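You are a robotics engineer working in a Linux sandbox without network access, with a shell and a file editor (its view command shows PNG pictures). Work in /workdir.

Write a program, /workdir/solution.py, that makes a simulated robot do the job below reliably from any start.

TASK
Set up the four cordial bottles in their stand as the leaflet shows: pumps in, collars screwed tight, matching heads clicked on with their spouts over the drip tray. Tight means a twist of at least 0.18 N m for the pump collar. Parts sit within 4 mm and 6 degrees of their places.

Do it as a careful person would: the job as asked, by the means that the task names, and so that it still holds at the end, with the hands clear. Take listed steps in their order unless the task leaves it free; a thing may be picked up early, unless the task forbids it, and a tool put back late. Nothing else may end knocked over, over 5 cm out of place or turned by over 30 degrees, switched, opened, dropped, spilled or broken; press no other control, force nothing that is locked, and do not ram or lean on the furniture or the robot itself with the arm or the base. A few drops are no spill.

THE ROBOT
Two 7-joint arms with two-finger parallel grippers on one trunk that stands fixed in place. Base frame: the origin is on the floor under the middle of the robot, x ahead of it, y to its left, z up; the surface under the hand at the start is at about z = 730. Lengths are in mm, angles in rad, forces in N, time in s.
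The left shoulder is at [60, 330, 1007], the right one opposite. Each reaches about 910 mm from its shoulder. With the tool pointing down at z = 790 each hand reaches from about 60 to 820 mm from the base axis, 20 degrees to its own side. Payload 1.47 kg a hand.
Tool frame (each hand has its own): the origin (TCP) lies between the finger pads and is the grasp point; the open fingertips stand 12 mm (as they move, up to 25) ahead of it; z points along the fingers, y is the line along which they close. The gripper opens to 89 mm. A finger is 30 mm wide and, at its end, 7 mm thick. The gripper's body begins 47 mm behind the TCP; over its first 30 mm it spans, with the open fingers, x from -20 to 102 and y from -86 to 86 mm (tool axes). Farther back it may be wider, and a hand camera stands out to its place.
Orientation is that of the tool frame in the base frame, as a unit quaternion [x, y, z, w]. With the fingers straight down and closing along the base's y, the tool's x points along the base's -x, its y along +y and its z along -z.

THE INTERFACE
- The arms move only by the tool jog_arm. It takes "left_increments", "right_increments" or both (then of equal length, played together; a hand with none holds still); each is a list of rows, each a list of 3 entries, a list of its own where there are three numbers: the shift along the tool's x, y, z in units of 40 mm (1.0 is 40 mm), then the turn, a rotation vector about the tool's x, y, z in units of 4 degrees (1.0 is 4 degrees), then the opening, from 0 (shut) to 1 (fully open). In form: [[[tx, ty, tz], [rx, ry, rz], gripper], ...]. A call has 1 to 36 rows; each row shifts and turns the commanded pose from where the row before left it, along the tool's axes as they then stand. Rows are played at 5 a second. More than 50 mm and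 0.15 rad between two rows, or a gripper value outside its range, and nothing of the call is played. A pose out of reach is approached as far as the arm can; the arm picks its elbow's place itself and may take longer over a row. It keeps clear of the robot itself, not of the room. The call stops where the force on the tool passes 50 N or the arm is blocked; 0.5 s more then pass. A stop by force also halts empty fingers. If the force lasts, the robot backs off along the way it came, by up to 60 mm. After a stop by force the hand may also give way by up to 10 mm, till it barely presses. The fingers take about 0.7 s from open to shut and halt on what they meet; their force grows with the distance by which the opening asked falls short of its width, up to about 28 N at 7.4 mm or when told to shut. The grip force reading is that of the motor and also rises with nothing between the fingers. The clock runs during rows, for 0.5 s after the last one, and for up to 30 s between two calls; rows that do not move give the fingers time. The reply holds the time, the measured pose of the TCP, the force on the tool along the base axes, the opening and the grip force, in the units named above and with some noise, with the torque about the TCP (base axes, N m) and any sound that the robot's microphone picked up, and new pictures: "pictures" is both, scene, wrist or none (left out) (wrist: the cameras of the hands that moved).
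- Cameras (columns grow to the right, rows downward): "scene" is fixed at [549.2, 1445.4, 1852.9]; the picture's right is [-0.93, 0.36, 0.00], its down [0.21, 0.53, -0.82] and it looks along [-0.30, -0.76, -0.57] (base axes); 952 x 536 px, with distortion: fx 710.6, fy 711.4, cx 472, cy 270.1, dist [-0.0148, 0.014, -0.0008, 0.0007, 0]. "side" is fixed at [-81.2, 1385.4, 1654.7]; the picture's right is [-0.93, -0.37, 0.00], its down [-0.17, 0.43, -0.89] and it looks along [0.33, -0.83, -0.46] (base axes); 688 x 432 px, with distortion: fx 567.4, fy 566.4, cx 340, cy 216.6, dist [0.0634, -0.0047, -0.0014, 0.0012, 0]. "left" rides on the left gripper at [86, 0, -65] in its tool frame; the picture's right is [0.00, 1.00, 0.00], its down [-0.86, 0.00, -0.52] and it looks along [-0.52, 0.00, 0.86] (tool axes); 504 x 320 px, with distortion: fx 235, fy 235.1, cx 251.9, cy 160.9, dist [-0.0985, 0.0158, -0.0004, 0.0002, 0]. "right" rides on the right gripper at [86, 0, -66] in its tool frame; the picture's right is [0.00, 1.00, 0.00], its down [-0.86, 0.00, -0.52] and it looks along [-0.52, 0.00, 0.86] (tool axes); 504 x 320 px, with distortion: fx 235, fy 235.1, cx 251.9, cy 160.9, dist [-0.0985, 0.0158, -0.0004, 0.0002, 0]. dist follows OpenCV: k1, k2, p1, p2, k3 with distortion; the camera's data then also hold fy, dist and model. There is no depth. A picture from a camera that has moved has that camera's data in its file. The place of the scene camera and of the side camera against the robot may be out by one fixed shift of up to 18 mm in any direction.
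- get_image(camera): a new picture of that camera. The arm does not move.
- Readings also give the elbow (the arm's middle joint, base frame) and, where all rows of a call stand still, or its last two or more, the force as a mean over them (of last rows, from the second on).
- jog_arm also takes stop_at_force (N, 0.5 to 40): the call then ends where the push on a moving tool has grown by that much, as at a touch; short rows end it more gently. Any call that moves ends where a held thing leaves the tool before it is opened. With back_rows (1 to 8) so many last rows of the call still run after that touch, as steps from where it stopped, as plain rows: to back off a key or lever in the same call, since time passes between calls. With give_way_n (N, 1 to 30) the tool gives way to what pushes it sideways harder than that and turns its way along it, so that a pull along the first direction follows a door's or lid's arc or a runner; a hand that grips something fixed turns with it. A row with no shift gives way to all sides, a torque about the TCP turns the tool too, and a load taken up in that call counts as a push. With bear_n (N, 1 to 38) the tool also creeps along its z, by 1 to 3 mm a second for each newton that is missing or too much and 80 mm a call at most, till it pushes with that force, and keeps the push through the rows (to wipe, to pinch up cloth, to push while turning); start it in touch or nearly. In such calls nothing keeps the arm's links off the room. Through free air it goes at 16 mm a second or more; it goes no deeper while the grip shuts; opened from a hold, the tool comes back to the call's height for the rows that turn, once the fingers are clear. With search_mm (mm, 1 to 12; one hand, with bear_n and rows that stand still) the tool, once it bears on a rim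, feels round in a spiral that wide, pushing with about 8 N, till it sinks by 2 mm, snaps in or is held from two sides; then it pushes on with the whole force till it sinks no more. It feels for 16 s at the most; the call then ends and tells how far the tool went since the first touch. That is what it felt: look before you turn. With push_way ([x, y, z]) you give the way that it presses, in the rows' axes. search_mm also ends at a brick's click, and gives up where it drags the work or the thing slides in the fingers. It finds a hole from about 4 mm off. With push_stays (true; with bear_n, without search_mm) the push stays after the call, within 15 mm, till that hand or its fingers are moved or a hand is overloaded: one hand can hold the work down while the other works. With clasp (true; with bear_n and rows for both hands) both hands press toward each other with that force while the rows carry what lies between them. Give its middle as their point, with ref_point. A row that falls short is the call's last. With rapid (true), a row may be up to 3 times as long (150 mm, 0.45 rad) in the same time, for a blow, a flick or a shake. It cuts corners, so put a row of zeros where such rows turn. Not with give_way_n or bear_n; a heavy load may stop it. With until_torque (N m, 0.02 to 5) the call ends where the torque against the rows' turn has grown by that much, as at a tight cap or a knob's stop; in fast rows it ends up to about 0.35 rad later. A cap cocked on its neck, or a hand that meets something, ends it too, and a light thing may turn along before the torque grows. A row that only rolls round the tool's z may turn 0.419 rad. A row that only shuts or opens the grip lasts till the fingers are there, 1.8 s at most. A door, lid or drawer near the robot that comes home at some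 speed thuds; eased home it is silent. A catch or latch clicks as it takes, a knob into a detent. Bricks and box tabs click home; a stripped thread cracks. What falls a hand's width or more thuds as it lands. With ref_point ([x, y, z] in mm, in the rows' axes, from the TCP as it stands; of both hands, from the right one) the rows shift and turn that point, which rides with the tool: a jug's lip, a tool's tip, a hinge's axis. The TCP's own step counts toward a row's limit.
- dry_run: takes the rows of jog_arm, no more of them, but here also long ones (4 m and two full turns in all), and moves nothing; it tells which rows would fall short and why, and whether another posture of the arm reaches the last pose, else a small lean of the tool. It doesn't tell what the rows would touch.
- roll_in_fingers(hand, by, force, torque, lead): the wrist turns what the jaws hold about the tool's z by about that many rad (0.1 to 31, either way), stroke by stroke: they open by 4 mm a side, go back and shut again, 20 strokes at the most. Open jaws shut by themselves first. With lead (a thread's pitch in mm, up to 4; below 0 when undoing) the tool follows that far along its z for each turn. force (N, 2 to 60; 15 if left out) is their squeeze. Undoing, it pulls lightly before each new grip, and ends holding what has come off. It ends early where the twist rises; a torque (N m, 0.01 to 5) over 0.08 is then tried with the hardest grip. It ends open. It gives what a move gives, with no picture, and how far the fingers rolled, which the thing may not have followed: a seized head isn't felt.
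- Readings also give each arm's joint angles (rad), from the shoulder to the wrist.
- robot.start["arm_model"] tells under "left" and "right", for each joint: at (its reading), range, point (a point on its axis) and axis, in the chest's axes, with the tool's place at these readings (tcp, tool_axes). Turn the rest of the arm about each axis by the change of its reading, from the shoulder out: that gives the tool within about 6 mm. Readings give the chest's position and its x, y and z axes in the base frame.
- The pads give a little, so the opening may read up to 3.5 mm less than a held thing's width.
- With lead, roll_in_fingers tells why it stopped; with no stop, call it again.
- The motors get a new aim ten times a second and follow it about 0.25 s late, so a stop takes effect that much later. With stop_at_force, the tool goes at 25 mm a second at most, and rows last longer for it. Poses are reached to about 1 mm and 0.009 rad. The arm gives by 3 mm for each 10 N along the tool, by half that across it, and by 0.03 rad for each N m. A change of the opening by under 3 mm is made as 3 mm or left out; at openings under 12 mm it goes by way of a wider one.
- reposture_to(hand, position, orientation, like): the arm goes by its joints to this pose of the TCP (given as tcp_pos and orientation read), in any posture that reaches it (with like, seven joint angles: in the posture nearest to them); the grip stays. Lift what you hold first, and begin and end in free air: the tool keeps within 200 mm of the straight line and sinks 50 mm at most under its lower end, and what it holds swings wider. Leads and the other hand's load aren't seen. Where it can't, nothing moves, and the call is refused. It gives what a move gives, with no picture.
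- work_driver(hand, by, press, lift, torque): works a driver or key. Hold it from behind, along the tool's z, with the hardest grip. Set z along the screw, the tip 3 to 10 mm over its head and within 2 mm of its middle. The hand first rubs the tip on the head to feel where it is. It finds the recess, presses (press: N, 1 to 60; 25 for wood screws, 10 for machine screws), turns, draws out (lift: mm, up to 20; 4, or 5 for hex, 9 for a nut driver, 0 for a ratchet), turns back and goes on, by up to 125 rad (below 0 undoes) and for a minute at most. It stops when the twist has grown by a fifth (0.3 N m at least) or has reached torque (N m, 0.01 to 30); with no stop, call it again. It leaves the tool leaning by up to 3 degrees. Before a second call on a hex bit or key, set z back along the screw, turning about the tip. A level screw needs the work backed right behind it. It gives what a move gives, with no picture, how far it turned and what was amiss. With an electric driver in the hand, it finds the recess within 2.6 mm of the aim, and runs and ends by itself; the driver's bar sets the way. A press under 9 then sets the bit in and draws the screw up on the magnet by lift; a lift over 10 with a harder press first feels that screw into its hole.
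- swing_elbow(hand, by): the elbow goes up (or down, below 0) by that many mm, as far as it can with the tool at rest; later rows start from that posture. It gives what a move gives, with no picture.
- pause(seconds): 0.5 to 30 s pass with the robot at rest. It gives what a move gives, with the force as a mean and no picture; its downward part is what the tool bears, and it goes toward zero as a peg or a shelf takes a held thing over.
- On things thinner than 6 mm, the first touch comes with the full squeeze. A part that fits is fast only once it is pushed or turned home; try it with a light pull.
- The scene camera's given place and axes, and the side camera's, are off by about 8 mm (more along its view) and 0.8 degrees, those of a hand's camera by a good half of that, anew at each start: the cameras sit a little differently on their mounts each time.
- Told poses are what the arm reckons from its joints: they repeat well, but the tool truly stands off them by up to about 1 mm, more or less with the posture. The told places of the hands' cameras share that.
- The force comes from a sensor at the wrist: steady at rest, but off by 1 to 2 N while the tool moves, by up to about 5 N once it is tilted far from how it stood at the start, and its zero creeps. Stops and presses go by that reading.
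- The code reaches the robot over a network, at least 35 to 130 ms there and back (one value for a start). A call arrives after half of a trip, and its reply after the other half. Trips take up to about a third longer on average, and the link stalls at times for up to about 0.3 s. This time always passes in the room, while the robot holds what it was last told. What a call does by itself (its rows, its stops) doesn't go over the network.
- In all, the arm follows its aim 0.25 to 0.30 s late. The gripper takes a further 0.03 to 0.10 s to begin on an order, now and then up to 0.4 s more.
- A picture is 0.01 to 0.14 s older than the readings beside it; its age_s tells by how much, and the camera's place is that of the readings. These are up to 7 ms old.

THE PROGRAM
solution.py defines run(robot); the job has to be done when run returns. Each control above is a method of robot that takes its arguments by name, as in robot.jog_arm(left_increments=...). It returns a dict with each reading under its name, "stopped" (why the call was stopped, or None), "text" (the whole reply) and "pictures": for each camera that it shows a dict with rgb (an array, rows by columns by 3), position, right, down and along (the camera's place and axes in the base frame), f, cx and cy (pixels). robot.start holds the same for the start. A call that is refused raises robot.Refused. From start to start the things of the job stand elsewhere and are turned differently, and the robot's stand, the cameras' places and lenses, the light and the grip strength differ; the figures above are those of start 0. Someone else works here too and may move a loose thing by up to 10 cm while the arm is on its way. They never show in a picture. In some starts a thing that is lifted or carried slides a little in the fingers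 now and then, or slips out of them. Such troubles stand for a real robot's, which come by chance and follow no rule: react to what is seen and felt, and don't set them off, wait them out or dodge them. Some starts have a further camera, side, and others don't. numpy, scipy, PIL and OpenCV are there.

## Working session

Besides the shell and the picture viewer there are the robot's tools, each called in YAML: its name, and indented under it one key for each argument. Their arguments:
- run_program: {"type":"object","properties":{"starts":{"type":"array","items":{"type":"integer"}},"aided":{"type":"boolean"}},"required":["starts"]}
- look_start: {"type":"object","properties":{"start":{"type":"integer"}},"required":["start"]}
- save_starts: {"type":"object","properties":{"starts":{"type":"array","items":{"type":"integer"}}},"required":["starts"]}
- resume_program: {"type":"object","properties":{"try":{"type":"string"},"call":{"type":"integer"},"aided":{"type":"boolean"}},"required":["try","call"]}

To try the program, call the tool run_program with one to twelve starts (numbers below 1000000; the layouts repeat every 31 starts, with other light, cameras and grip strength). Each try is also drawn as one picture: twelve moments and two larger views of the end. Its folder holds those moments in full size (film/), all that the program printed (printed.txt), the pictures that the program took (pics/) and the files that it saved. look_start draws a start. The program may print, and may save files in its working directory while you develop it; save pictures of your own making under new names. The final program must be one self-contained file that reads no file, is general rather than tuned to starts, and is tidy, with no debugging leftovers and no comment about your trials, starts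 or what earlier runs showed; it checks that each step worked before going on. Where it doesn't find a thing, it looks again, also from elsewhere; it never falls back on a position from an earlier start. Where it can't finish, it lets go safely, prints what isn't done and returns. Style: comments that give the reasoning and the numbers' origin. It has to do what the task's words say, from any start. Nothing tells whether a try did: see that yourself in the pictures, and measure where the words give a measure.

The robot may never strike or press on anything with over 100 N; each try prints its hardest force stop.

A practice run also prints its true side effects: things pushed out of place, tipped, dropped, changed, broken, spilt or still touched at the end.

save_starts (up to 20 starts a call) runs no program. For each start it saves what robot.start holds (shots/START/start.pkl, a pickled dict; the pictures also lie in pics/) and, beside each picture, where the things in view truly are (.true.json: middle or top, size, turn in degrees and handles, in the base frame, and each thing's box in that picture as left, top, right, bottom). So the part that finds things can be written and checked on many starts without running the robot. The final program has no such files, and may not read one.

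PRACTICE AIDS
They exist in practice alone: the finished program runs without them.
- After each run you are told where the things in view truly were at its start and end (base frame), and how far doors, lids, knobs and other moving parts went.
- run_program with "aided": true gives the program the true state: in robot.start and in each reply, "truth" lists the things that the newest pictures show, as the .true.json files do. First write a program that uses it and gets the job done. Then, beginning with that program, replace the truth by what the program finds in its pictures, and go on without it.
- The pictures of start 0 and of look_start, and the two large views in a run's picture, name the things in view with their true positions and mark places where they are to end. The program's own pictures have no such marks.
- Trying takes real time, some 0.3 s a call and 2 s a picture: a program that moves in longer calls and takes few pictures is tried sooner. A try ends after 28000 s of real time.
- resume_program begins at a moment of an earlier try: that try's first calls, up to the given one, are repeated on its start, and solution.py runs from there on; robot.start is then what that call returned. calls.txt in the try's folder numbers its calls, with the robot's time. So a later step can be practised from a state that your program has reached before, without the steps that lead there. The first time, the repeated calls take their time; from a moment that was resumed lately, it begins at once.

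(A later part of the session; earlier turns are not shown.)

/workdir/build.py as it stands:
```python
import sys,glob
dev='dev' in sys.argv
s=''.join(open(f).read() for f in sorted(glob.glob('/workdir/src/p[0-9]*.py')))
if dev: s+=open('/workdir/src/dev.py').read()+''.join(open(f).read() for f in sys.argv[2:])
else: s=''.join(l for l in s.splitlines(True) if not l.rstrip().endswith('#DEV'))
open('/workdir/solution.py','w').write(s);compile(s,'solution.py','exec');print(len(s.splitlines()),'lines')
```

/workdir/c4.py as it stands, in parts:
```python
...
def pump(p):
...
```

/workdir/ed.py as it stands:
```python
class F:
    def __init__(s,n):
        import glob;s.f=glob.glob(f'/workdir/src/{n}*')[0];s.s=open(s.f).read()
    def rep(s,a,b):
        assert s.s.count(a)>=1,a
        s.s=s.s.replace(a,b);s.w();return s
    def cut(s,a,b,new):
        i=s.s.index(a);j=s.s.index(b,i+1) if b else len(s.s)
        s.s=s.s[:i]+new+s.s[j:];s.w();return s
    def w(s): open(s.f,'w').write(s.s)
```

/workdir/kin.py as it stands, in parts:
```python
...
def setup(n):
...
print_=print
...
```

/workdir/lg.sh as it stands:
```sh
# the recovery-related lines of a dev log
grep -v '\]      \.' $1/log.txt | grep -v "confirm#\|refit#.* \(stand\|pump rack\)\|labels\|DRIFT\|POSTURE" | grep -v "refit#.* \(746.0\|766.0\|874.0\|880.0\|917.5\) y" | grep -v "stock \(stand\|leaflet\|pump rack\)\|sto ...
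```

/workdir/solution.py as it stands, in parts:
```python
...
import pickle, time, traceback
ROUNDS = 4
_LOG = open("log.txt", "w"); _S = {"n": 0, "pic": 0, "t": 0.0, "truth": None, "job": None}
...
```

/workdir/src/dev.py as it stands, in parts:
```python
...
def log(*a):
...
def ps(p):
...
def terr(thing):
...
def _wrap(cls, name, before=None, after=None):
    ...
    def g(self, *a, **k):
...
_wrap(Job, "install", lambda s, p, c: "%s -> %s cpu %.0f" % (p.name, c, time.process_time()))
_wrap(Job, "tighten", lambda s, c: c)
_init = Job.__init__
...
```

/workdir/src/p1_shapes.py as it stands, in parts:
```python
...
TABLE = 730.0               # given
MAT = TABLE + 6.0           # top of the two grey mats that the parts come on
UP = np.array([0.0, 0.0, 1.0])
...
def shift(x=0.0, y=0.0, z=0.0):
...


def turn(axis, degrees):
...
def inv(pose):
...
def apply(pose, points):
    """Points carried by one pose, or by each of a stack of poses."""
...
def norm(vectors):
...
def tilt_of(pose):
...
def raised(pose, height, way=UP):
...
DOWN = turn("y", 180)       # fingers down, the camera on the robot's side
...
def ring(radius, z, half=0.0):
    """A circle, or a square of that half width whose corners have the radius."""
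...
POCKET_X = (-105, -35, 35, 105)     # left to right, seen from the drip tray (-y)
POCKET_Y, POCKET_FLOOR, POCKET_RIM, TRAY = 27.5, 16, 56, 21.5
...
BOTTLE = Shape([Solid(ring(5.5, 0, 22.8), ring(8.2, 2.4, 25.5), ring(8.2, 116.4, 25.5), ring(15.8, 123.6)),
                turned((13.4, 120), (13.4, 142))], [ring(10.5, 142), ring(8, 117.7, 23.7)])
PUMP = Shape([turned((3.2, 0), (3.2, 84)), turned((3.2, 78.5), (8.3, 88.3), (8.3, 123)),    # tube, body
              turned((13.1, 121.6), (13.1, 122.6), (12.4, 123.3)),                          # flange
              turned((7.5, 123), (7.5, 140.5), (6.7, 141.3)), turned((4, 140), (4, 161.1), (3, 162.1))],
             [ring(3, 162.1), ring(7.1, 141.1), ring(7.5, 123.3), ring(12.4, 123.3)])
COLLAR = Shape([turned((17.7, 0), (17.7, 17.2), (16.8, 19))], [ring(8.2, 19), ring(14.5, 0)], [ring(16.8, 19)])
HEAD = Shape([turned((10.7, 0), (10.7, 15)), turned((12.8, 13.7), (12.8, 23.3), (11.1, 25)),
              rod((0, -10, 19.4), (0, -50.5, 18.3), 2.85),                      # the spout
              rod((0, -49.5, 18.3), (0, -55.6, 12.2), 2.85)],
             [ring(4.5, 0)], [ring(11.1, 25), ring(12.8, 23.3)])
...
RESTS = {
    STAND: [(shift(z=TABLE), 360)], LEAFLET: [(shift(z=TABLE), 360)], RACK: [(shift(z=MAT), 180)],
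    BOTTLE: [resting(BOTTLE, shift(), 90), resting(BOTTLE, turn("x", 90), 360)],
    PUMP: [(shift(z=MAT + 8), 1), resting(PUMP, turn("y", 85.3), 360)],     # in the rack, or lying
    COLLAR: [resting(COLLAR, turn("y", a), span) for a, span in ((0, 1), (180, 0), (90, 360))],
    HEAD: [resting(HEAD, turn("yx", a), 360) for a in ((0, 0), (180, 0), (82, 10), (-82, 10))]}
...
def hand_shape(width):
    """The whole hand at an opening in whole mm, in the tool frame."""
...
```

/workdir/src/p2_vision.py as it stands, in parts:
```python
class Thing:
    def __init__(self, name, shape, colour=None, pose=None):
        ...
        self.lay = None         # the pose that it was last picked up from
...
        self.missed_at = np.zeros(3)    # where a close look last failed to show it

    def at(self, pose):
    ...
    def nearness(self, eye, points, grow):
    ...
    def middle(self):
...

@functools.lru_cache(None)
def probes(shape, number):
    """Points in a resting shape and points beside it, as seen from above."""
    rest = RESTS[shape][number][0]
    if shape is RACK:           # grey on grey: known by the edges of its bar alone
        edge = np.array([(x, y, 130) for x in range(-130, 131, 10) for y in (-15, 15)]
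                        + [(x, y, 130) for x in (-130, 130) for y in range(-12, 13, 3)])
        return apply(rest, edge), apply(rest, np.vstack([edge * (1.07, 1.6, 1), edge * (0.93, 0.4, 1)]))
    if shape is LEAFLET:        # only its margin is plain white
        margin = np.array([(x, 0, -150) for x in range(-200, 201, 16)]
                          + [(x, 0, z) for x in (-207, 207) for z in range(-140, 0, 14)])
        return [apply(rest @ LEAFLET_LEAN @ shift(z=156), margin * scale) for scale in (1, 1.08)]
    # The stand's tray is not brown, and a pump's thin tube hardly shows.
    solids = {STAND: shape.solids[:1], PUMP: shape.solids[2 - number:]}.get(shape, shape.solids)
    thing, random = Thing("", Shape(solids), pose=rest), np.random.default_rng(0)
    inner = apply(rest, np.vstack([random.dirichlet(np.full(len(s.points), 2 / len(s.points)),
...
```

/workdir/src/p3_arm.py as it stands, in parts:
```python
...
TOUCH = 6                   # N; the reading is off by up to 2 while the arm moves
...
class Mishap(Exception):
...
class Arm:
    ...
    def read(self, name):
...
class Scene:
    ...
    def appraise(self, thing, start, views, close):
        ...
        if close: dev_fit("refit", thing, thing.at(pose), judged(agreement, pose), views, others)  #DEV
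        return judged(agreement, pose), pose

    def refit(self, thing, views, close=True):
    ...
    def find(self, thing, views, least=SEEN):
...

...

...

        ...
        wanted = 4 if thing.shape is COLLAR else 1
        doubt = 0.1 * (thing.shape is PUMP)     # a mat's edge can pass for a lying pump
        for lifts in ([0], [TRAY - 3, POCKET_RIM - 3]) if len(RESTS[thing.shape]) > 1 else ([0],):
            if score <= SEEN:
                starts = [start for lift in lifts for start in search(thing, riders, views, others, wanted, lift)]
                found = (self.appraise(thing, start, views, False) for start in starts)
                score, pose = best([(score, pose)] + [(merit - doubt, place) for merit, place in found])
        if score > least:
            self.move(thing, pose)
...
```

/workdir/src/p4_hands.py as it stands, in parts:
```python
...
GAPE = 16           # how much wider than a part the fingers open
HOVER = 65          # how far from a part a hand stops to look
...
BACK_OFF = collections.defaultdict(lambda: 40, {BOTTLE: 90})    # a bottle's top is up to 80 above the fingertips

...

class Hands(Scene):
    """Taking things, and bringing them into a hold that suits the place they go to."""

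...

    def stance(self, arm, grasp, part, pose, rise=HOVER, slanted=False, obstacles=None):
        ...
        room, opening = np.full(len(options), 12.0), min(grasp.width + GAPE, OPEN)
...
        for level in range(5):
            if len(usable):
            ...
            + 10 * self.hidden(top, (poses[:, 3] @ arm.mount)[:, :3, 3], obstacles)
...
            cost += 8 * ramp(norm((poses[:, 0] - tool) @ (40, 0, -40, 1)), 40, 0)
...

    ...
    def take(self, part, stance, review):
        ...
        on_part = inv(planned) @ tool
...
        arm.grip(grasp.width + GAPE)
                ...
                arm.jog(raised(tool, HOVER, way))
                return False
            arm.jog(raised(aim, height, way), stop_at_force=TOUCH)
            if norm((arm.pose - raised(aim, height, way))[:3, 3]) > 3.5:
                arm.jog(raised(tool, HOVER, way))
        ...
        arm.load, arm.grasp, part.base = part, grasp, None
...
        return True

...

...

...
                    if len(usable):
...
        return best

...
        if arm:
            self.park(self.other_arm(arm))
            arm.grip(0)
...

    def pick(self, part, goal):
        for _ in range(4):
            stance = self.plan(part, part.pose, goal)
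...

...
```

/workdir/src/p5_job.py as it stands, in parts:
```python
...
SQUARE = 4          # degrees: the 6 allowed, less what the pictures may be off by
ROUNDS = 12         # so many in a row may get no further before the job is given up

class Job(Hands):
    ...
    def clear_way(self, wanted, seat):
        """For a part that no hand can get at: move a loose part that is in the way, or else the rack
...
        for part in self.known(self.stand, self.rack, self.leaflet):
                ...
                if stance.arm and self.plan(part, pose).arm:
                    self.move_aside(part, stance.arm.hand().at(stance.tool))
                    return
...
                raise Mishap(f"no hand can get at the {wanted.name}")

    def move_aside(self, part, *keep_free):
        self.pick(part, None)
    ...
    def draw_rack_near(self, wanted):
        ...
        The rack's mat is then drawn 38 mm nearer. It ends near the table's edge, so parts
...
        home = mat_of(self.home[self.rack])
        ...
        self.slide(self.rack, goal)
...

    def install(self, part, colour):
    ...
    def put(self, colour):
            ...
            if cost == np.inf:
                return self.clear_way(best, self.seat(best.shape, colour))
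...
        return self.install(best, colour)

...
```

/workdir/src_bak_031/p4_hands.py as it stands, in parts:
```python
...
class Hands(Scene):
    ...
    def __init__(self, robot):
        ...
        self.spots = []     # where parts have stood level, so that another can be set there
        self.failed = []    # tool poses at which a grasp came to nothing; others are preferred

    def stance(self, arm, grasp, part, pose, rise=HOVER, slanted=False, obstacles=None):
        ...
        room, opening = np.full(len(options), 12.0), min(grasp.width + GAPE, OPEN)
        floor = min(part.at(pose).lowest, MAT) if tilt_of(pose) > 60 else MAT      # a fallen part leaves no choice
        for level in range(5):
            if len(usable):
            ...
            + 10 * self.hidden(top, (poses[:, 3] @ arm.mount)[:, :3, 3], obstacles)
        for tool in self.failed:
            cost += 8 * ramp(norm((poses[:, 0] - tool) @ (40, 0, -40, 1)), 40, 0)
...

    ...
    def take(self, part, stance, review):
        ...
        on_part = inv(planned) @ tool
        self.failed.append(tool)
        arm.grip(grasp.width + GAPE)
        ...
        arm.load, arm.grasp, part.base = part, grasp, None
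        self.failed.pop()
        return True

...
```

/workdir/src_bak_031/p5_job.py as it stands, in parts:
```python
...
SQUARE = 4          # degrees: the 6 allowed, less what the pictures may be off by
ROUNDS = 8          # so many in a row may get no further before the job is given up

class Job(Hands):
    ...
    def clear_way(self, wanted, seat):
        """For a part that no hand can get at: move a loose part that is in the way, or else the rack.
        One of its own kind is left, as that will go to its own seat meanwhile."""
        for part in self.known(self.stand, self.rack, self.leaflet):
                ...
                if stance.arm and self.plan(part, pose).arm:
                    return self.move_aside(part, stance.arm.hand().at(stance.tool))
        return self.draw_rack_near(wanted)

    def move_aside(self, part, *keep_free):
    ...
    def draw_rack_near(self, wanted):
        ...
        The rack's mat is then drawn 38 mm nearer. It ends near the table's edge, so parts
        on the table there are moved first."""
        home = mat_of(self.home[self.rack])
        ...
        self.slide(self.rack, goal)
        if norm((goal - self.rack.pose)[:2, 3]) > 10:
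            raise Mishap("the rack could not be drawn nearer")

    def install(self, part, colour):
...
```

View /workdir/v/a.png

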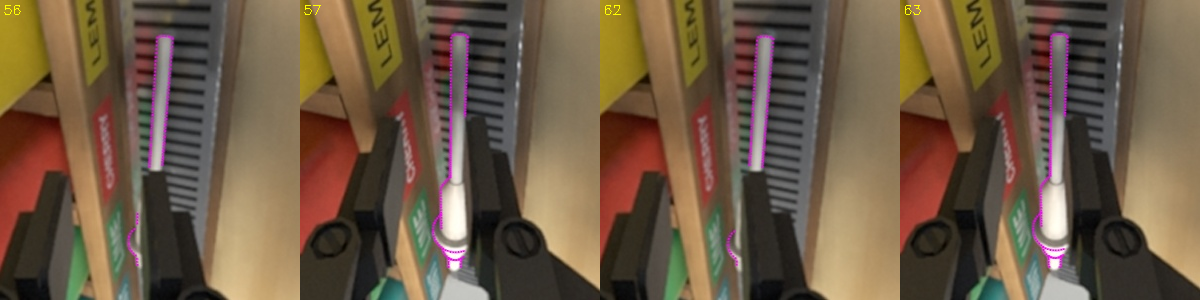

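```bash
cd /workdir; grep '^\[4[01] ' runs/038_start273/log.txt | cut -c1-150; python3 - <<'E'
from ed import F
F('p2').rep('''        self.missed_at = np.zeros(3)    # where a close look last failed to show it
''','''        self.failed = []        # tool poses at which a grasp of it came to nothing
        self.missed_at = np.zeros(3)    # where a close look last failed to show it
''')
F('p4').rep('''        self.failed = []    # tool poses at which a grasp came to nothing; others are preferred
''','').rep('''        floor = min(part.at(pose).lowest, MAT) if tilt_of(pose) > 60 else MAT      # a fallen part leaves no choice
''','''        floor = min(part.at(pose).lowest, TABLE + TRAY) if tilt_of(pose) > 60 else MAT     # what it fell on
''').rep('for tool in self.failed:','for tool in part.failed:').rep('self.failed.append(tool)','part.failed.append(tool)').rep('''        self.failed.pop()
''','''        part.failed.clear()
''').rep('''HOVER = 65          # how far from a part a hand stops to look
''','''HOVER = 65          # how far from a part a hand stops to look
RAKE = 50           # how far a part is drawn out of a corner: half the hand's width
''').rep('''class Hands(Scene):
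''','''@functools.lru_cache(None)
def rakes():
    """Poses of the shut hand, upright or tilted any way, with the edge that leads along x at the origin."""
    poses = []
    for tilt, yaw in itertools.product((0, 20, 40, 60), range(0, 360, 90)):
        for toward in range(0, 360, 45) if tilt else [0]:
            pose = turn("zyz", (-toward, tilt, toward)) @ tool_at(0, 0, 0, yaw)
            x, y, z = apply(pose, hand_shape(0).points).T
            low = z < z.min() + 4
            poses.append(shift(-x[low].max(), -y[low].mean(), -z.min()) @ pose)
    return np.array(poses)


class Hands(Scene):
''').rep('''    def pick(self, part, goal):
''','''    def ways_out(self, part):
        """Free directions for a part, each with a cost for the room that a hand would lack after the move."""
        others, ways, gone = self.known(part), ring(1, 0), np.linspace(0, RAKE, 8)[:, None]
        paths = apply(part.pose, part.shape.skin) + gone[..., None, None] * ways[:, None]
        gaps = self.gaps(paths, others)
        free = (gaps > min(gaps[0, 0], 0) - 1 - 0.1 * gone).all(0)      # it may glance along a wall
        room = self.gaps(paths[-1, :, ::4, None] + np.outer((25, 60, 100), UP), others, 80.0).mean(1)
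        cost = 4 * self.peril(paths[-1]) + 2 * ways[:, 0] + (80 - room) / 3
        return [(cost[i], ways[i]) for i in np.argsort(cost) if free[i]]

    def stroke(self, part):
        """The best start for raking a part out, with the whole move as its way. The fingertips
        come down behind the part or, for lack of room, on its far shoulder or on its back."""
        others, floor, best = self.known(part), min(part.lowest, TABLE + TRAY) - 1, NO_STANCE
        length = part.shape.high[2]
        axis = apply(part.pose, np.outer(np.linspace(0, length, int(length / 40) + 3)[1:-1], UP))
        for (lack, way), point in itertools.product(self.ways_out(part)[:15:3], axis):
            top, back = (min(200 - 200 / part.nearness(point + 200 * out, point[None], 0)[0], 30) for out in (UP, -way))
            for (risk, behind, above), arm in itertools.product(
                    ((0, back + 4, -3), (5, 0.6 * back, top / 2), (12, -5, top - 3)), self.arms):
                # Chance has a say, so that a stroke that did nothing is not simply repeated.
                cost = lack + risk + norm(point - part.middle) / 15 + 12 * (1 + rakes()[:, 2, 2]) \\
                    + 2 * abs(rakes()[:, 0, 0]) + np.random.uniform(0, 4)
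                start = point - behind * way + max(above, floor + 3 - point[2]) * UP
                tools = shift(*start) @ turn("z", np.degrees(np.arctan2(way[1], way[0]))) @ rakes()
                move, usable = (max(behind, 0) + RAKE) * way, np.flatnonzero(cost < best.cost)
                for share, rise, off in ((0, 0, 0), (0, 25, 0), (0, 25, 40), (0.3, 0, 0), (0.65, 0, 0), (1, 0, 0), (1, 25, 40)):
                    if len(usable):
                        joints, reached = arm.solve(shift(*share * move + rise * UP) @ tools[usable] @ shift(z=-off))
                        usable = usable[reached & (self.clearance(arm, joints, 0, others, floor) > 2.5)]
                best = cheapest([best, *(Stance(cost[i], arm, None, tools[i], move) for i in usable)])
        return best

    def rake(self, part):
        """Draw a part that lies in a corner into the open with the shut fingertips, if that can be done."""
        _, arm, _, tool, move = NO_STANCE if part.base else self.stroke(part)
        if arm:
            self.park(self.other_arm(arm))
            arm.grip(0)
            self.travel(arm, raised(tool, 25) @ shift(z=-40))
            if not arm.jog(raised(tool, 25), stop_at_force=TOUCH)["stopped"]:
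                # In rows of 1 mm, so as not to flick it away. On its back they need a push of some 4 N.
                if arm.play([raised(tool, -z) for z in range(26)], stop_at_force=TOUCH / 2)["stopped"]:
                    arm.jog(raised(arm.pose, -1.5))
                arm.jog(shift(*move) @ arm.pose, stop_at_force=TOUCH + 4)
            arm.jog(raised(arm.pose, 25) @ shift(z=-40), stop_at_force=TOUCH + 4)
            part.failed.clear()
            raise Mishap(f"the {part.name} had to be raked out")

    def pick(self, part, goal):
''')
F('p5').rep('''        """For a part that no hand can get at: move a loose part that is in the way, or else the rack.
        One of its own kind is left, as that will go to its own seat meanwhile."""''','''        """For a part that no hand can get at: move a loose part that is in the way, or else the rack
        or the part itself. One of its own kind is left, as that will go to its own seat meanwhile."""''').rep('''        return self.draw_rack_near(wanted)
''','''        behind_rack = apply(inv(mat_of(self.rack.pose)), wanted.middle[None])[0, 1] > 15
        if not (behind_rack and self.draw_rack_near(wanted)):
            self.rake(wanted)
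            if not self.draw_rack_near(wanted):
                raise Mishap(f"no hand can get at the {wanted.name}")
''').rep('''                    return self.move_aside(part, stance.arm.hand().at(stance.tool))
''','''                    self.move_aside(part, stance.arm.hand().at(stance.tool))
                    return
''').rep('''        on the table there are moved first."""''','''        on the table there are moved first. Tells whether the rack was drawn."""''').rep('''.any():
            raise Mishap(f"no hand can get at the {wanted.name}")
''','''.any():
            return False
''').rep('''        if norm((goal - self.rack.pose)[:2, 3]) > 10:
            raise Mishap("the rack could not be drawn nearer")
''','''        return norm((goal - self.rack.pose)[:2, 3]) < 10
''').rep('''                return self.clear_way(best, self.seat(best.shape, colour))
''','''                return self.clear_way(best, self.seat(best.shape, colour))
            if len(best.failed) > 2:
                self.rake(best)
''').rep("ROUNDS = 8  ","ROUNDS = 12 ")
E
python3 build.py dev
cat > t51.py <<'E'
# offline coverage of grasp / rake for parts that rest against things: t51.py seed count
import sys;A=sys.argv[1:];sys.argv=sys.argv[:1]
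exec(open('/workdir/kin.py').read().split("if __name__=='__main__':\n  for")[0])
OUT=[];rng=np.random.default_rng(int(A[0]))
def case():
    n=int(rng.integers(31));J,R=setup(n);J.pockets=dict(zip(COLOURS,POCKET_X));lvl=int(rng.choice([0,1,1,1,2,3]))
    for l in range(lvl):
        for c in COLOURS:
            p=J.next_parts(c)[0];p.pose=J.seat(p.shape,c);p.base=J.stand;J.stacks[c].append(p)
    for c in COLOURS[1:]:
        p=J.next_parts(c)[0];p.pose=J.seat(p.shape,c);p.base=J.stand;J.stacks[c].append(p)
    p=J.next_parts('teal')[0];p.base=None;big=J.known(*J.things[3:])
    while 1:
        rest=RESTS[p.shape][int(rng.integers(p.shape in(PUMP,BOTTLE),len(RESTS[p.shape])))][0]
        p.pose=shift(J.rack.pose[0,3]+rng.uniform(-200,120),rng.uniform(J.rack.pose[1,3]-100,J.stand.pose[1,3]+200))@turn('z',rng.uniform(0,360))@rest
        L=apply(inv(J.stand.pose),p.middle[None])[0];M=apply(inv(mat_of(J.rack.pose)),p.middle[None])[0]
        z=TABLE+TRAY if abs(L[0])<130 and -60<L[1]<-12 else MAT if abs(M[0])<140 and -260<M[1]<30 else TABLE
        p.pose=raised(p.pose,z-p.lowest);sk=apply(p.pose,p.shape.skin)
        if J.gaps(sk,J.known(p))>0 and J.gaps(sk,big)<5: return n,J,p,L,M,min(big,key=lambda t:J.gaps(sk,[t])).name
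if __name__=='__main__':
  for k in range(int(A[1])):
    n,J,p,L,M,near=case();s='%d %s at %s S%s R%s:'%(n,p.name.split()[-1],near[-5:],L[:2].round().astype(int),M[:2].round().astype(int));t0=time.time()
    for i in range(4):
        pl=J.plan(p,p.pose,J.seat(p.shape,'teal'))
        if pl.arm: s+=' grasp';break
        st=J.stroke(p)
        if not st.arm: s+=' NONE(%d ways)'%len(J.ways_out(p));break
        s+=' rake(c%.0f t%.0f)'%(st.cost,tilt_of(st.tool@DOWN))
        try: J.park(J.other_arm(st.arm));R.w=0;st.arm.grip(0);J.travel(st.arm,raised(st.tool,25)@shift(z=-40));st.arm.jog(shift(*st.way)@st.arm.pose);J.park(st.arm)
        except Mishap as m: s+=' NOWAY'
        p.pose=raised(p.pose,RAKE,st.way/norm(st.way))
    else: s+=' STILL'
    print_(s,'%.0fs'%(time.time()-t0),flush=True)
E
(timeout 500 python3 t51.py 1 40 > /tmp/a.txt 2>&1 & timeout 500 python3 t51.py 2 40 > /tmp/b.txt 2>&1; wait); cat /tmp/a.txt /tmp/b.txt | grep -c ': grasp'; cat /tmp/a.txt /tmp/b.txt | grep -v ': grasp' | cut -c1-150
```

```text
[40 620s]      . l jog_  (538.8 29.0 806.4 y81.5 t20.4) w 22.6 F [-0.2  0.  -0.5] T [ 0.   -0.08  0.02] 
[40 620s]   refit#57 pump (541.4 -2.4 755.8 y81.8 t85.3) d [-0.2  0.  -0. ] agr 0.64 ERR [-1.   0.5  1.4] tilt 85
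[41 622s]      . l jog_ {'stop_at_force': 6} (538.9 28.7 782.1 y82.0 t20.4) w 22.6 F [-0.3  0.  -0.6] T [ 0.   -0.09  0.03] stopped in row 2 (left han
2062 lines
5
Traceback (most recent call last):
  File "/workdir/t51.py", line 29, in <module>
    try: J.park(J.other_arm(st.arm));R.w=0;st.arm.grip(0);J.travel(st.arm,raised(st.tool,25)@shift(z=-40));st.arm.jog(shift(*st.way)@st.arm.pose);J.pa
                                     ^
NameError: name 'R' is not defined
26 head at aflet S[244 202] R[-57  90]: NONE(29 ways) 10s
Traceback (most recent call last):
  File "/workdir/t51.py", line 29, in <module>
    try: J.park(J.other_arm(st.arm));R.w=0;st.arm.grip(0);J.travel(st.arm,raised(st.tool,25)@shift(z=-40));st.arm.jog(shift(*st.way)@st.arm.pose);J.pa
                                     ^
NameError: name 'R' is not defined
```

```bash
cd /workdir; sed -i 's/;R.w=0;/;st.arm.robot.w=0;/' t51.py; (timeout 540 python3 t51.py 1 45 > /tmp/a.txt 2>&1 & timeout 540 python3 t51.py 2 45 > /tmp/b.txt 2>&1; wait); cat /tmp/a.txt /tmp/b.txt | grep -c ': grasp'; cat /tmp/a.txt /tmp/b.txt | grep -v ': grasp' | cut -c1-130
```

```text
57
17 collar at stand S[-115   85] R[-215   -1]: rake(c40 t60) rake(c24 t60) grasp 13s
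4 pump at aflet S[ 62 269] R[-280  173]: NONE(28 ways) 17s
5 collar at  rack S[157  91] R[-150   14]: NONE(14 ways) 5s
19 head at stand S[-10 -39] R[-317 -171]: rake(c28 t40) grasp 22s
23 pump at  rack S[153  97] R[-164   18]: rake(c28 t20) grasp 10s
13 bottle at stand S[-177   14] R[-483 -111]: rake(c7 t0) grasp 4s
23 collar at  rack S[214  81] R[-103    7]: rake(c45 t60) grasp 9s
13 head at stand S[ 51 -40] R[-254 -158]: rake(c17 t40) grasp 18s
12 collar at stand S[51 85] R[-275 -174]: rake(c20 t40) grasp 11s
27 bottle at stand S[87 97] R[-227   26]: rake(c28 t60) grasp 12s
21 pump at stand S[224  67] R[-90 -53]: rake(c29 t40) rake(c29 t40) rake(c28 t40) rake(c31 t40) STILL 31s
21 bottle at  rack S[181 169] R[-128   51]: rake(c36 t20) rake(c24 t20) rake(c23 t20) rake(c25 t20) STILL 32s
13 pump at  rack S[223  91] R[-87 -20]: rake(c27 t20) grasp 5s
11 pump at stand S[135 102] R[-175   14]: rake(c17 t20) grasp 6s
21 pump at aflet S[152 293] R[-150  176]: NONE(29 ways) 16s
1 head at stand S[178 -21] R[-210   28]: NONE(20 ways) 12s
3 pump at aflet S[ 21 227] R[-275  145]: NONE(28 ways) 19s
1 head at stand S[ 70 107] R[-362  -40]: rake(c20 t40) rake(c10 t60) grasp 30s
24 pump at aflet S[-238  297] R[-57 150]: rake(c37 t40) grasp 12s
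1 pump at  rack S[ 216 -137] R[-88  33]: NONE(29 ways) 16s
0 pump at aflet S[255  10] R[-254  150]: NONE(24 ways) 19s
17 pump at  rack S[-131  140] R[-164   26]: NONE(23 ways) 20s
26 head at aflet S[244 202] R[-57  90]: NONE(29 ways) 10s
10 pump at aflet S[258 151] R[-75 119]: rake(c23 t40) rake(c14 t20) rake(c11 t20) rake(c11 t20) STILL 22s
6 pump at aflet S[-139  279] R[-80  41]: NONE(21 ways) 17s
20 pump at  rack S[376  74] R[ 47 -37]: rake(c25 t40) rake(c22 t40) rake(c18 t20) rake(c21 t20) STILL 14s
1 head at stand S[-13 -37] R[-247 -159]: rake(c16 t40) grasp 16s
0 pump at  rack S[ 184 -193] R[-69  40]: rake(c37 t20) grasp 12s
14 collar at aflet S[202  10] R[-370   70]: rake(c37 t0) grasp 5s
4 head at aflet S[310 134] R[-20  65]: rake(c26 t20) rake(c17 t20) rake(c16 t0) rake(c13 t20) STILL 33s
29 pump at stand S[-93 -35] R[-415  -89]: rake(c17 t40) grasp 5s
18 pump at aflet S[280 206] R[-70 145]: NONE(31 ways) 15s
0 pump at aflet S[242  95] R[-340  155]: rake(c32 t20) rake(c26 t20) grasp 10s
```

```bash
cd /workdir; python3 - <<'E'
from ed import F
F('p4').rep('self.ways_out(part)[:15:3]','self.ways_out(part)[::3]')
s=open('t51.py').read()
s=s.replace("t0=time.time()\n    for i in range(4):","t0=time.time()\n    if len(A)>2 and k not in eval(A[2]): continue\n    for i in range(5):")
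s=s.replace("        st=J.stroke(p)\n","""        class Hit(Exception): pass
        def ma(q,*a): q.pose=None
        def rk(q): raise Hit
        J.move_aside=ma;J.rake=rk;J.slide=lambda t,g:(p.lowest>MAT-2 and setattr(p,'pose',g@inv(t.pose)@p.pose),J.move(t,g))
        try: J.clear_way(p,J.seat(p.shape,'teal'));s+=' clear';continue
        except Hit: pass
        st=J.stroke(p)
""").replace("' rake(c%.0f t%.0f)'%(st.cost,tilt_of(st.tool@DOWN))","' rake(%.0f,%.0f)'%tuple(p.middle[:2])")
open('t51.py','w').write(s)
import re
for f,seed in(('a',1),('b',2)):
    L=open(f'/tmp/{f}.txt').read().splitlines();open(f'/tmp/k{seed}','w').write(str([i for i,l in enumerate(L) if 'NONE' in l or 'STILL' in l]).replace(' ',''))
E
(timeout 560 python3 t51.py 1 45 $(cat /tmp/k1) > /tmp/a2.txt 2>&1 & timeout 560 python3 t51.py 2 45 $(cat /tmp/k2) > /tmp/b2.txt 2>&1; wait); cat /tmp/a2.txt /tmp/b2.txt | cut -c1-150
```

```text
Traceback (most recent call last):
  File "/workdir/t51.py", line 31, in <module>
    try: J.clear_way(p,J.seat(p.shape,'teal'));s+=' clear';continue
         ~~~~~~~~~~~^^^^^^^^^^^^^^^^^^^^^^^^^^
  File "<string>", line 122, in clear_way
  File "<string>", line 135, in draw_rack_near
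KeyError: <__main__.Thing object at 0x7f06b9c7f1b0>
Traceback (most recent call last):
  File "/workdir/t51.py", line 31, in <module>
    try: J.clear_way(p,J.seat(p.shape,'teal'));s+=' clear';continue
         ~~~~~~~~~~~^^^^^^^^^^^^^^^^^^^^^^^^^^
  File "<string>", line 122, in clear_way
  File "<string>", line 135, in draw_rack_near
KeyError: <__main__.Thing object at 0x7f4cbe97a670>
```

```bash
cd /workdir; sed -i 's/J,R=setup(n);J.pockets/J,R=setup(n);J.home={J.rack:J.rack.pose,J.stand:J.stand.pose};J.pockets/' t51.py; (timeout 560 python3 t51.py 1 45 $(cat /tmp/k1) > /tmp/a2.txt 2>&1 & timeout 560 python3 t51.py 2 45 $(cat /tmp/k2) > /tmp/b2.txt 2>&1; wait); cat /tmp/a2.txt /tmp/b2.txt | cut -c1-150
```

```text
4 pump at aflet S[ 62 269] R[-280  173]: NONE(28 ways) 32s
5 collar at  rack S[157  91] R[-150   14]: NONE(14 ways) 6s
21 pump at stand S[224  67] R[-90 -53]: rake(697,-189) clear grasp 27s
21 bottle at  rack S[181 169] R[-128   51]: clear rake(801,-150) rake(796,-101) rake(810,-149) rake(805,-99) STILL 40s
21 pump at aflet S[152 293] R[-150  176]: NONE(29 ways) 32s
1 head at stand S[178 -21] R[-210   28]: NONE(20 ways) 12s
3 pump at aflet S[ 21 227] R[-275  145]: NONE(28 ways) 35s
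1 pump at  rack S[ 216 -137] R[-88  33]: clear grasp 7s
0 pump at aflet S[255  10] R[-254  150]: rake(738,-95) rake(723,-143) rake(676,-128) grasp 40s
17 pump at  rack S[-131  140] R[-164   26]: clear NONE(24 ways) 38s
26 head at aflet S[244 202] R[-57  90]: NONE(29 ways) 14s
10 pump at aflet S[258 151] R[-75 119]: clear rake(820,-205) rake(825,-255) rake(839,-303) rake(825,-255) STILL 27s
6 pump at aflet S[-139  279] R[-80  41]: clear rake(692,-150) grasp 15s
20 pump at  rack S[376  74] R[ 47 -37]: rake(562,-352) rake(539,-308) clear grasp 32s
4 head at aflet S[310 134] R[-20  65]: clear rake(749,-165) grasp 23s
18 pump at aflet S[280 206] R[-70 145]: NONE(31 ways) 33s
```

```bash
cd /workdir; python3 build.py dev x_resume.py; sed -i 's/^ROUNDS = 4/ROUNDS = 6/' solution.py
```

```text
2104 lines
```

resume_program:
  try: "035_start273"
  call: 255
  aided: true

```text
start 273: the program ran to its end; ended at 1173 s after 246 calls; force stops 0; side effects: none; picture: runs/039_start273/film.png
truly, at the start (base frame, mm): bottle stand middle [589.0, 83.0, 758.0], turned -95.0 degrees; cordial bottle middle [592.0, 409.0, 807.0], turned 145.0 degrees; pump middle [650.0, -137.0, 825.0], turned -90.0 degrees; cordial bottle middle [447.0, 354.0, 807.0], turned -70.0 degrees; pump middle [650.0, -199.0, 825.0], turned -90.0 degrees; cordial bottle middle [587.0, 317.0, 807.0], turned -111.0 degrees; pump middle [650.0, -261.0, 825.0], turned -90.0 degrees; cordial bottle middle [402.0, 268.0, 807.0], turned 114.0 degrees; pump middle [650.0, -323.0, 825.0], turned -90.0 degrees; pump collar middle [380.0, -161.0, 743.0], turned 73.0 degrees; pump head middle [466.0, -196.0, 748.0], turned 170.0 degrees; pump collar middle [461.0, -70.0, 739.0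], turned -28.0 degrees; pump head middle [427.0, -361.0, 742.0], turned 147.0 degrees; pump collar middle [604.0, -140.0, 745.0], turned -178.0 degrees; pump head middle [408.0, -240.0, 748.0], turned 168.0 degrees; pump collar middle [587.0, -375.0, 744.0], turned -1.0 degrees
truly, at the end (base frame, mm): bottle stand middle [589.0, 83.0, 758.0], turned -95.0 degrees; cordial bottle middle [626.0, 184.0, 817.0], turned 85.0 degrees; pump middle [615.0, 46.0, 847.0], turned -75.0 degrees; cordial bottle middle [620.0, 114.0, 817.0], turned 175.0 degrees; pump middle [627.0, 184.0, 847.0], turned -106.0 degrees; cordial bottle middle [613.0, 45.0, 817.0], turned 174.0 degrees; pump middle [621.0, 115.0, 847.0], turned -55.0 degrees; cordial bottle middle [606.0, -25.0, 817.0], turned 85.0 degrees; pump middle [607.0, -24.0, 847.0], turned -68.0 degrees; pump collar middle [380.0, -161.0, 743.0], turned 73.0 degrees; pump head middle [466.0, -196.0, 748.0], turned 170.0 degrees; pump collar middle [461.0, -70.0, 739.0], turned -28.0 degrees; pump head middle [427.0, -361.0, 742.0], turned 147.0 degrees; pump collar middle [604.0, -140.0, 745.0], turned -178.0 degrees; pump head middle [408.0, -240.0, 748.0], turned 168.0 degrees; pump collar middle [587.0, -375.0, 744.0], turned -1.0 degrees
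resumed: widths 88.8 24.4
(542.7 116.1 785.9 y-97.6 t40.5) [ 0.1 -0.8 -1. ]
Looking round again: the pump had to be raked out.
Looking round again: the pump had to be raked out.
Looking round again: the pump had to be raked out.
Looking round again: no hand can get at the pump.
Looking round again: the pump had to be raked out.
INSTALLED
left: []
```

resume_program:
  try: "035_start274"
  call: 867
  aided: true

```text
start 274: the program ran to its end; ended at 2253 s after 151 calls; force stops 0; side effects: none; picture: runs/040_start274/film.png
truly, at the start (base frame, mm): bottle stand middle [442.0, 124.0, 758.0], turned -91.0 degrees; cordial bottle middle [441.0, 544.0, 807.0], turned 108.0 degrees; pump middle [550.0, -87.0, 825.0], turned -90.0 degrees; cordial bottle middle [319.0, 526.0, 807.0], turned 49.0 degrees; pump middle [550.0, -149.0, 825.0], turned -90.0 degrees; cordial bottle middle [458.0, 403.0, 807.0], turned 61.0 degrees; pump middle [550.0, -211.0, 825.0], turned -90.0 degrees; cordial bottle middle [303.0, 339.0, 807.0], turned 17.0 degrees; pump middle [550.0, -273.0, 825.0], turned -90.0 degrees; pump collar middle [283.0, -98.0, 744.0], turned -103.0 degrees; pump head middle [352.0, -147.0, 748.0], turned -90.0 degrees; pump collar middle [439.0, -68.0, 745.0], turned 160.0 degrees; pump head middle [275.0, -291.0, 742.0], turned -169.0 degrees; pump collar middle [476.0, -214.0, 745.0], turned 97.0 degrees; pump head middle [289.0, 14.0, 742.0], turned 107.0 degrees; pump collar middle [484.0, -303.0, 745.0], turned -25.0 degrees
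truly, at the end (base frame, mm): bottle stand middle [440.0, 129.0, 758.0], turned -92.0 degrees; cordial bottle middle [471.0, 233.0, 817.0], turned -4.0 degrees; pump middle [471.0, 233.0, 847.0], turned -49.0 degrees; cordial bottle middle [468.0, 163.0, 817.0], turned -93.0 degrees; pump middle [463.0, 23.0, 847.0], turned -59.0 degrees; cordial bottle middle [466.0, 93.0, 817.0], turned -3.0 degrees; pump middle [466.0, 93.0, 847.0], turned -55.0 degrees; cordial bottle middle [464.0, 23.0, 817.0], turned -93.0 degrees; pump middle [468.0, 163.0, 847.0], turned -48.0 degrees; pump collar middle [466.0, 93.0, 883.0], turned 27.0 degrees; pump head middle [448.0, 234.0, 929.0], turned -92.0 degrees; pump collar middle [468.0, 163.0, 883.0], turned 172.0 degrees; pump head middle [445.0, 164.0, 929.0], turned -92.0 degrees; pump collar middle [464.0, 23.0, 883.0], turned -166.0 degrees; pump head middle [443.0, 94.0, 929.0], turned -92.0 degrees; pump collar middle [471.0, 233.0, 883.0], turned 146.0 degrees
resumed: widths 88.6 88.9
Looking round again: the teal head had to be raked out.
INSTALLED
left: []
```

```bash
cd /workdir; for r in 039_start273 040_start274; do grep -B5 "MISHAP.*raked" runs/$r/log.txt | cut -c1-150 | sed 's/T \[[^]]*\]//; s/{.stop_at_force.: //'; bash lg.sh runs/$r 'collar\|green\|red\|yellow' | grep "stock\|TAKE\|MISHAP\|HAND" | cut -c1-130; done
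```

```text
[36 616s]      . l repo  (525.3 12.9 837.5 y80.7 t39.9) w 0.0 F [-0.2 -0.3 -0.9]  
[37 618s]      . l jog_ 6} (548.8 25.8 807.1 y80.6 t39.8) w 0.0 F [-0.4 -0.2 -0.6]  
[38 623s]      . l jog_ 3.0} (548.4 25.3 780.3 y80.5 t39.9) w 0.0 F [-0.4 -0.4 -0.6]  
[39 626s]      . l jog_ 10} (493.4 41.6 780.6 y80.5 t40.0) w 0.0 F [-0.4 -0.3 -0.6]  
[40 629s]      . l jog_ 10} (470.2 30.2 835.4 y80.7 t40.0) w 0.0 F [-0.5 -0.2 -0.6]  
[40 629s] MISHAP the pump had to be raked out
--
[74 725s]      . l repo  (522.5 116.7 833.6 y88.5 t59.9) w 0.0 F [-0.7 -0.5 -1. ]  
[75 728s]      . l jog_ 6} (553.1 100.2 812.6 y88.6 t60.0) w 0.0 F [-0.6 -0.5 -1.3]  
[76 733s]      . l jog_ 3.0} (552.5 100.1 788.5 y88.5 t59.9) w 0.0 F [-0.8 -0.3 -1.1]  
[77 736s]      . l jog_ 10} (505.2 85.3 788.1 y88.5 t60.0) w 0.0 F [-0.9 -0.1 -1.4]  
[78 739s]      . l jog_ 10} (474.6 101.7 833.5 y88.5 t60.0) w 0.0 F [-0.7 -0.2 -1.4]  
[78 739s] MISHAP the pump had to be raked out
--
[113 835s]      . l repo  (518.9 85.9 828.0 y88.5 t60.0) w 0.0 F [-0.7 -0.2 -1.3]  
[114 837s]      . l jog_ 6} (548.8 69.2 806.9 y88.6 t59.9) w 0.0 F [-0.8 -0.2 -1.4]  
[115 842s]      . l jog_ 3.0} (549.4 68.8 782.8 y88.6 t59.9) w 0.0 F [-0.7 -0.2 -1.3]  
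[116 845s]      . l jog_ 10} (501.2 54.8 782.7 y88.5 t59.9) w 0.0 F [-0.7 -0.4 -1.4]  
[117 848s]      . l jog_ 10} (471.0 70.6 827.5 y88.5 t59.9) w 0.0 F [-0.8 -0.3 -1.4]  
[117 848s] MISHAP the pump had to be raked out
--
[179 1030s]      . l repo  (516.0 55.1 825.3 y88.4 t59.8) w 0.0 F [-0.6 -0.2 -1.2]  
[180 1033s]      . l jog_ 6} (546.8 39.2 805.3 y88.2 t60.4) w 0.0 F [-0.6  0.  -0.8]  
[181 1038s]      . l jog_ 3.0} (547.0 38.9 781.5 y88.2 t60.4) w 0.0 F [-0.4 -0.1 -0.9]  
[182 1041s]      . l jog_ 10} (499.1 24.1 781.4 y88.2 t60.4) w 0.0 F [-0.4  0.  -1. ]  
[183 1044s]      . l jog_ 10} (468.6 40.7 826.2 y88.2 t60.4) w 0.0 F [-0.5 -0.1 -1.1]  
[183 1044s] MISHAP the pump had to be raked out
[33 578s]    stock pump (542.3 -2.4 755.6 y81.8 t85.3) agr 0.70 ERR [-0.2  0.5  1.3] tilt 85
[40 629s] MISHAP the pump had to be raked out
[69 686s]    stock pump (559.2 -5.1 749.2 y84.2 t85.3) agr 0.31 ERR far
[78 739s] MISHAP the pump had to be raked out
[108 795s]    stock pump (558.9 -9.3 749.4 y84.6 t85.3) agr 0.31 ERR far
[117 848s] MISHAP the pump had to be raked out
[147 904s]    stock pump (559.1 -9.2 749.6 y83.7 t85.3) agr 0.30 ERR far
[147 904s] MISHAP no hand can get at the pump
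[174 991s]    stock pump (556.8 -12.8 751.0 y82.5 t85.3) agr 0.30 ERR far
[183 1044s] MISHAP the pump had to be raked out
[213 1100s]    stock pump (482.1 -17.8 733.2 y113.2 t85.3) agr 0.54 ERR [0.3 0.5 0.8] tilt 85
[213 1100s] TAKE pump left cost 24.4 grasp 21.0 foot 0 tool (422.0 122.5 761.8 y-66.8 t25.3) way [0. 0. 1.]
[30 1985s]      . l repo  (464.4 -60.9 836.5 y177.8 t40.4) w 0.0 F [-0.7 -0.7 -0.7]  
[31 1987s]      . l jog_ 6} (481.4 -41.7 807.1 y178.5 t39.5) w 0.0 F [-0.7 -0.4 -0.7]  
[32 1992s]      . l jog_ 3.0} (480.2 -43.1 780.7 y178.5 t39.5) w 0.0 F [-0.5 -0.4 -1. ]  
[33 1996s]      . l jog_ 10} (413.8 -49.4 782.4 y178.4 t39.6) w 0.0 F [ 1.1 -0.1  2.4]  
[34 1999s]      . l jog_ 10} (396.0 -68.7 836.1 y178.3 t39.5) w 0.0 F [-0.5 -0.5 -0.7]  
[34 1999s] MISHAP the teal head had to be raked out
[27 1949s]    stock teal head (458.2 -33.9 761.0 y-81.6 t180.0) agr 0.59 ERR [ 0.4 -0.6  2.5] tilt 169
[34 1999s] MISHAP the teal head had to be raked out
[62 2053s]    stock teal head (415.5 -28.0 757.3 y-101.4 t153.2) agr 0.62 ERR [-0.3 -0.3  0.2] tilt 150
[62 2053s] TAKE teal head left cost 120.1 grasp 45.0 foot 1 tool (412.7 -25.0 778.7 y54.3 t22.9) way [0. 0. 1.]
[72 2101s] HAND_OVER 
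[81 2142s] TAKE teal head right cost 1.0 grasp 0.0 foot 0 tool (420.0 -34.4 1040.0 y-180.0 t90.0) way [ 0. -1.  0.]
[108 2193s] TAKE teal head left cost 2.7 grasp 0.0 foot 0 tool (379.7 -182.9 770.4 y179.0 t0.0) way [0. 0. 1.]
```

```bash
cd /workdir; python3 - <<'E'
from ed import F
F('p4').rep('''            part.failed.clear()
            raise Mishap(f"the {part.name} had''','''            part.pose, part.failed = None, []
            raise Mishap(f"the {part.name} had''')
F('p3').rep('''        return judged(agreement, pose), pose
''','''        # From afar, the edge of a mat or of the tray can pass for a lying pump.
        return judged(agreement, pose) - 0.1 * (thing.shape is PUMP and not thing.base and not close), pose
''').rep('''        doubt = 0.1 * (thing.shape is PUMP)     # a mat's edge can pass for a lying pump
''','').rep('''                found = (self.appraise(thing, start, views, False) for start in starts)
                score, pose = best([(score, pose)] + [(merit - doubt, place) for merit, place in found])
''','''                score, pose = best([(score, pose)] + [self.appraise(thing, start, views, False) for start in starts])
''')
s=open('src/dev.py').read()
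s=s.replace('''_wrap(Job, "tighten"''','''_wrap(Hands, "stroke", None, lambda s, r, p: log("STROKE", p.name, ps(p.pose), "none" if not r.arm else "%s cost %.0f tool %s way %s" % (r.arm.side, r.cost, ps(r.tool @ DOWN), r.way.round()), "cpu %.0f" % time.process_time()))
_wrap(Job, "tighten"''');open('src/dev.py','w').write(s)
E
cat > x_hard.py <<'E'

# practice only: after the bottles, parts are let fall by the stand or the rack again and again, and fetched back
_rng = np.random.default_rng()
_KINDS = [PUMP, COLLAR, HEAD, PUMP, COLLAR, HEAD, PUMP]
_work = Job.work
def _drop(J, part):
    arm = J.holder(part)
    for _ in range(60):
        if _rng.random() < (0.35 if part.shape is PUMP else 0.2): xy = (mat_of(J.rack.pose) @ (_rng.uniform(-170, 110), _rng.uniform(-70, 0), 0, 1))[:2]
        else: xy = (J.stand.pose @ (_rng.uniform(-170, 170), _rng.uniform(-70, 90), 0, 1))[:2]
        for z in np.arange(TABLE + 70, TABLE + 230, 20):
            tool = shift(*(xy - part.middle[:2]), z - part.lowest) @ arm.pose
            j, ok = arm.solve([tool])
            if ok[0] and J.room(arm, j)[0] > 22:
                J.park(J.other_arm(arm)); J.travel(arm, tool); log("DROP", part.name, ps(part.pose))
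                arm.load = part.pose = None; arm.grip(arm.width + 12); arm.jog(raised(arm.pose, 30)); return
    raise Mishap("no place to drop")
def _where(J, part):
    if part.pose is None: return "unseen"
    return "S%s R%s z%.0f t%.0f" % (*(apply(inv(p), part.middle[None])[0, :2].round().astype(int) for p in (J.stand.pose, mat_of(J.rack.pose))), part.lowest - TABLE, tilt_of(part.pose))
def _dwork(J):
    steps = J.steps_left
    J.steps_left = lambda: (s for s in steps() if "bottle" in s[2])
    lr = J.look_round; J.look_round = lambda: any(J.steps_left()) and lr()
    _work(J); J.look_round = lr
    J.install = lambda p, c: J.fetch(p, J.seat(p.shape, c))
    lost, res = [], []
    for shape in _KINDS:
        try:
            pool = [t for t in J.known(*lost) if t.shape is shape and t.base is not J.stand and t.colour != "yellow"]
            J.next_parts = lambda c: pool
            for _ in range(3):
                try:
                    J.put("green"); part = next(p for p in pool if J.holder(p)); _drop(J, part); break
                except (Mishap, StopIteration) as m:
                    log("MISHAP setup", m); J.look_round()
            else: continue
            pool, notes, first = [part], [], None
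            for rnd in range(7):
                try:
                    J.look_round(); log("LIES", part.name, _where(J, part), terr(part) if part.pose is not None else ""); first = first or _where(J, part)
                    for _ in range(3):
                        if not J.holder(part) and part.base is not J.stand or J.holder(part) and J.holder(part).grasp.by_foot: J.put("green")
                    if J.holder(part) or part.base is J.stand: break
                except Mishap as m:
                    log("MISHAP", m); notes.append(str(m).split()[-2][:4] + str(m).split()[2][:4])
                    if notes[-3:] == 3 * ["thecan"] or len(notes) > 2 and all(n.startswith("be") for n in notes[-3:]): break
            ok = bool(J.holder(part)) or part.base is J.stand
            log("RESULT", "ok" if ok else "FAIL", part.name, first, notes); res.append("ok" if ok else "FAIL")
            if not ok: lost.append(part); J.things = [t if t is not part or part.pose is not None else J.leaflet for t in J.things]
            elif J.holder(part): J.set_down(J.holder(part), None)
        except Mishap as m: log("MISHAP harness", m)
    _print(res)
Job.work = _dwork
_print = print
def print(*a, **k):
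    if k or not str(a[0]).startswith("Looking"): _print(*a, **k)
E
python3 build.py dev x_hard.py
```

```text
2119 lines
```

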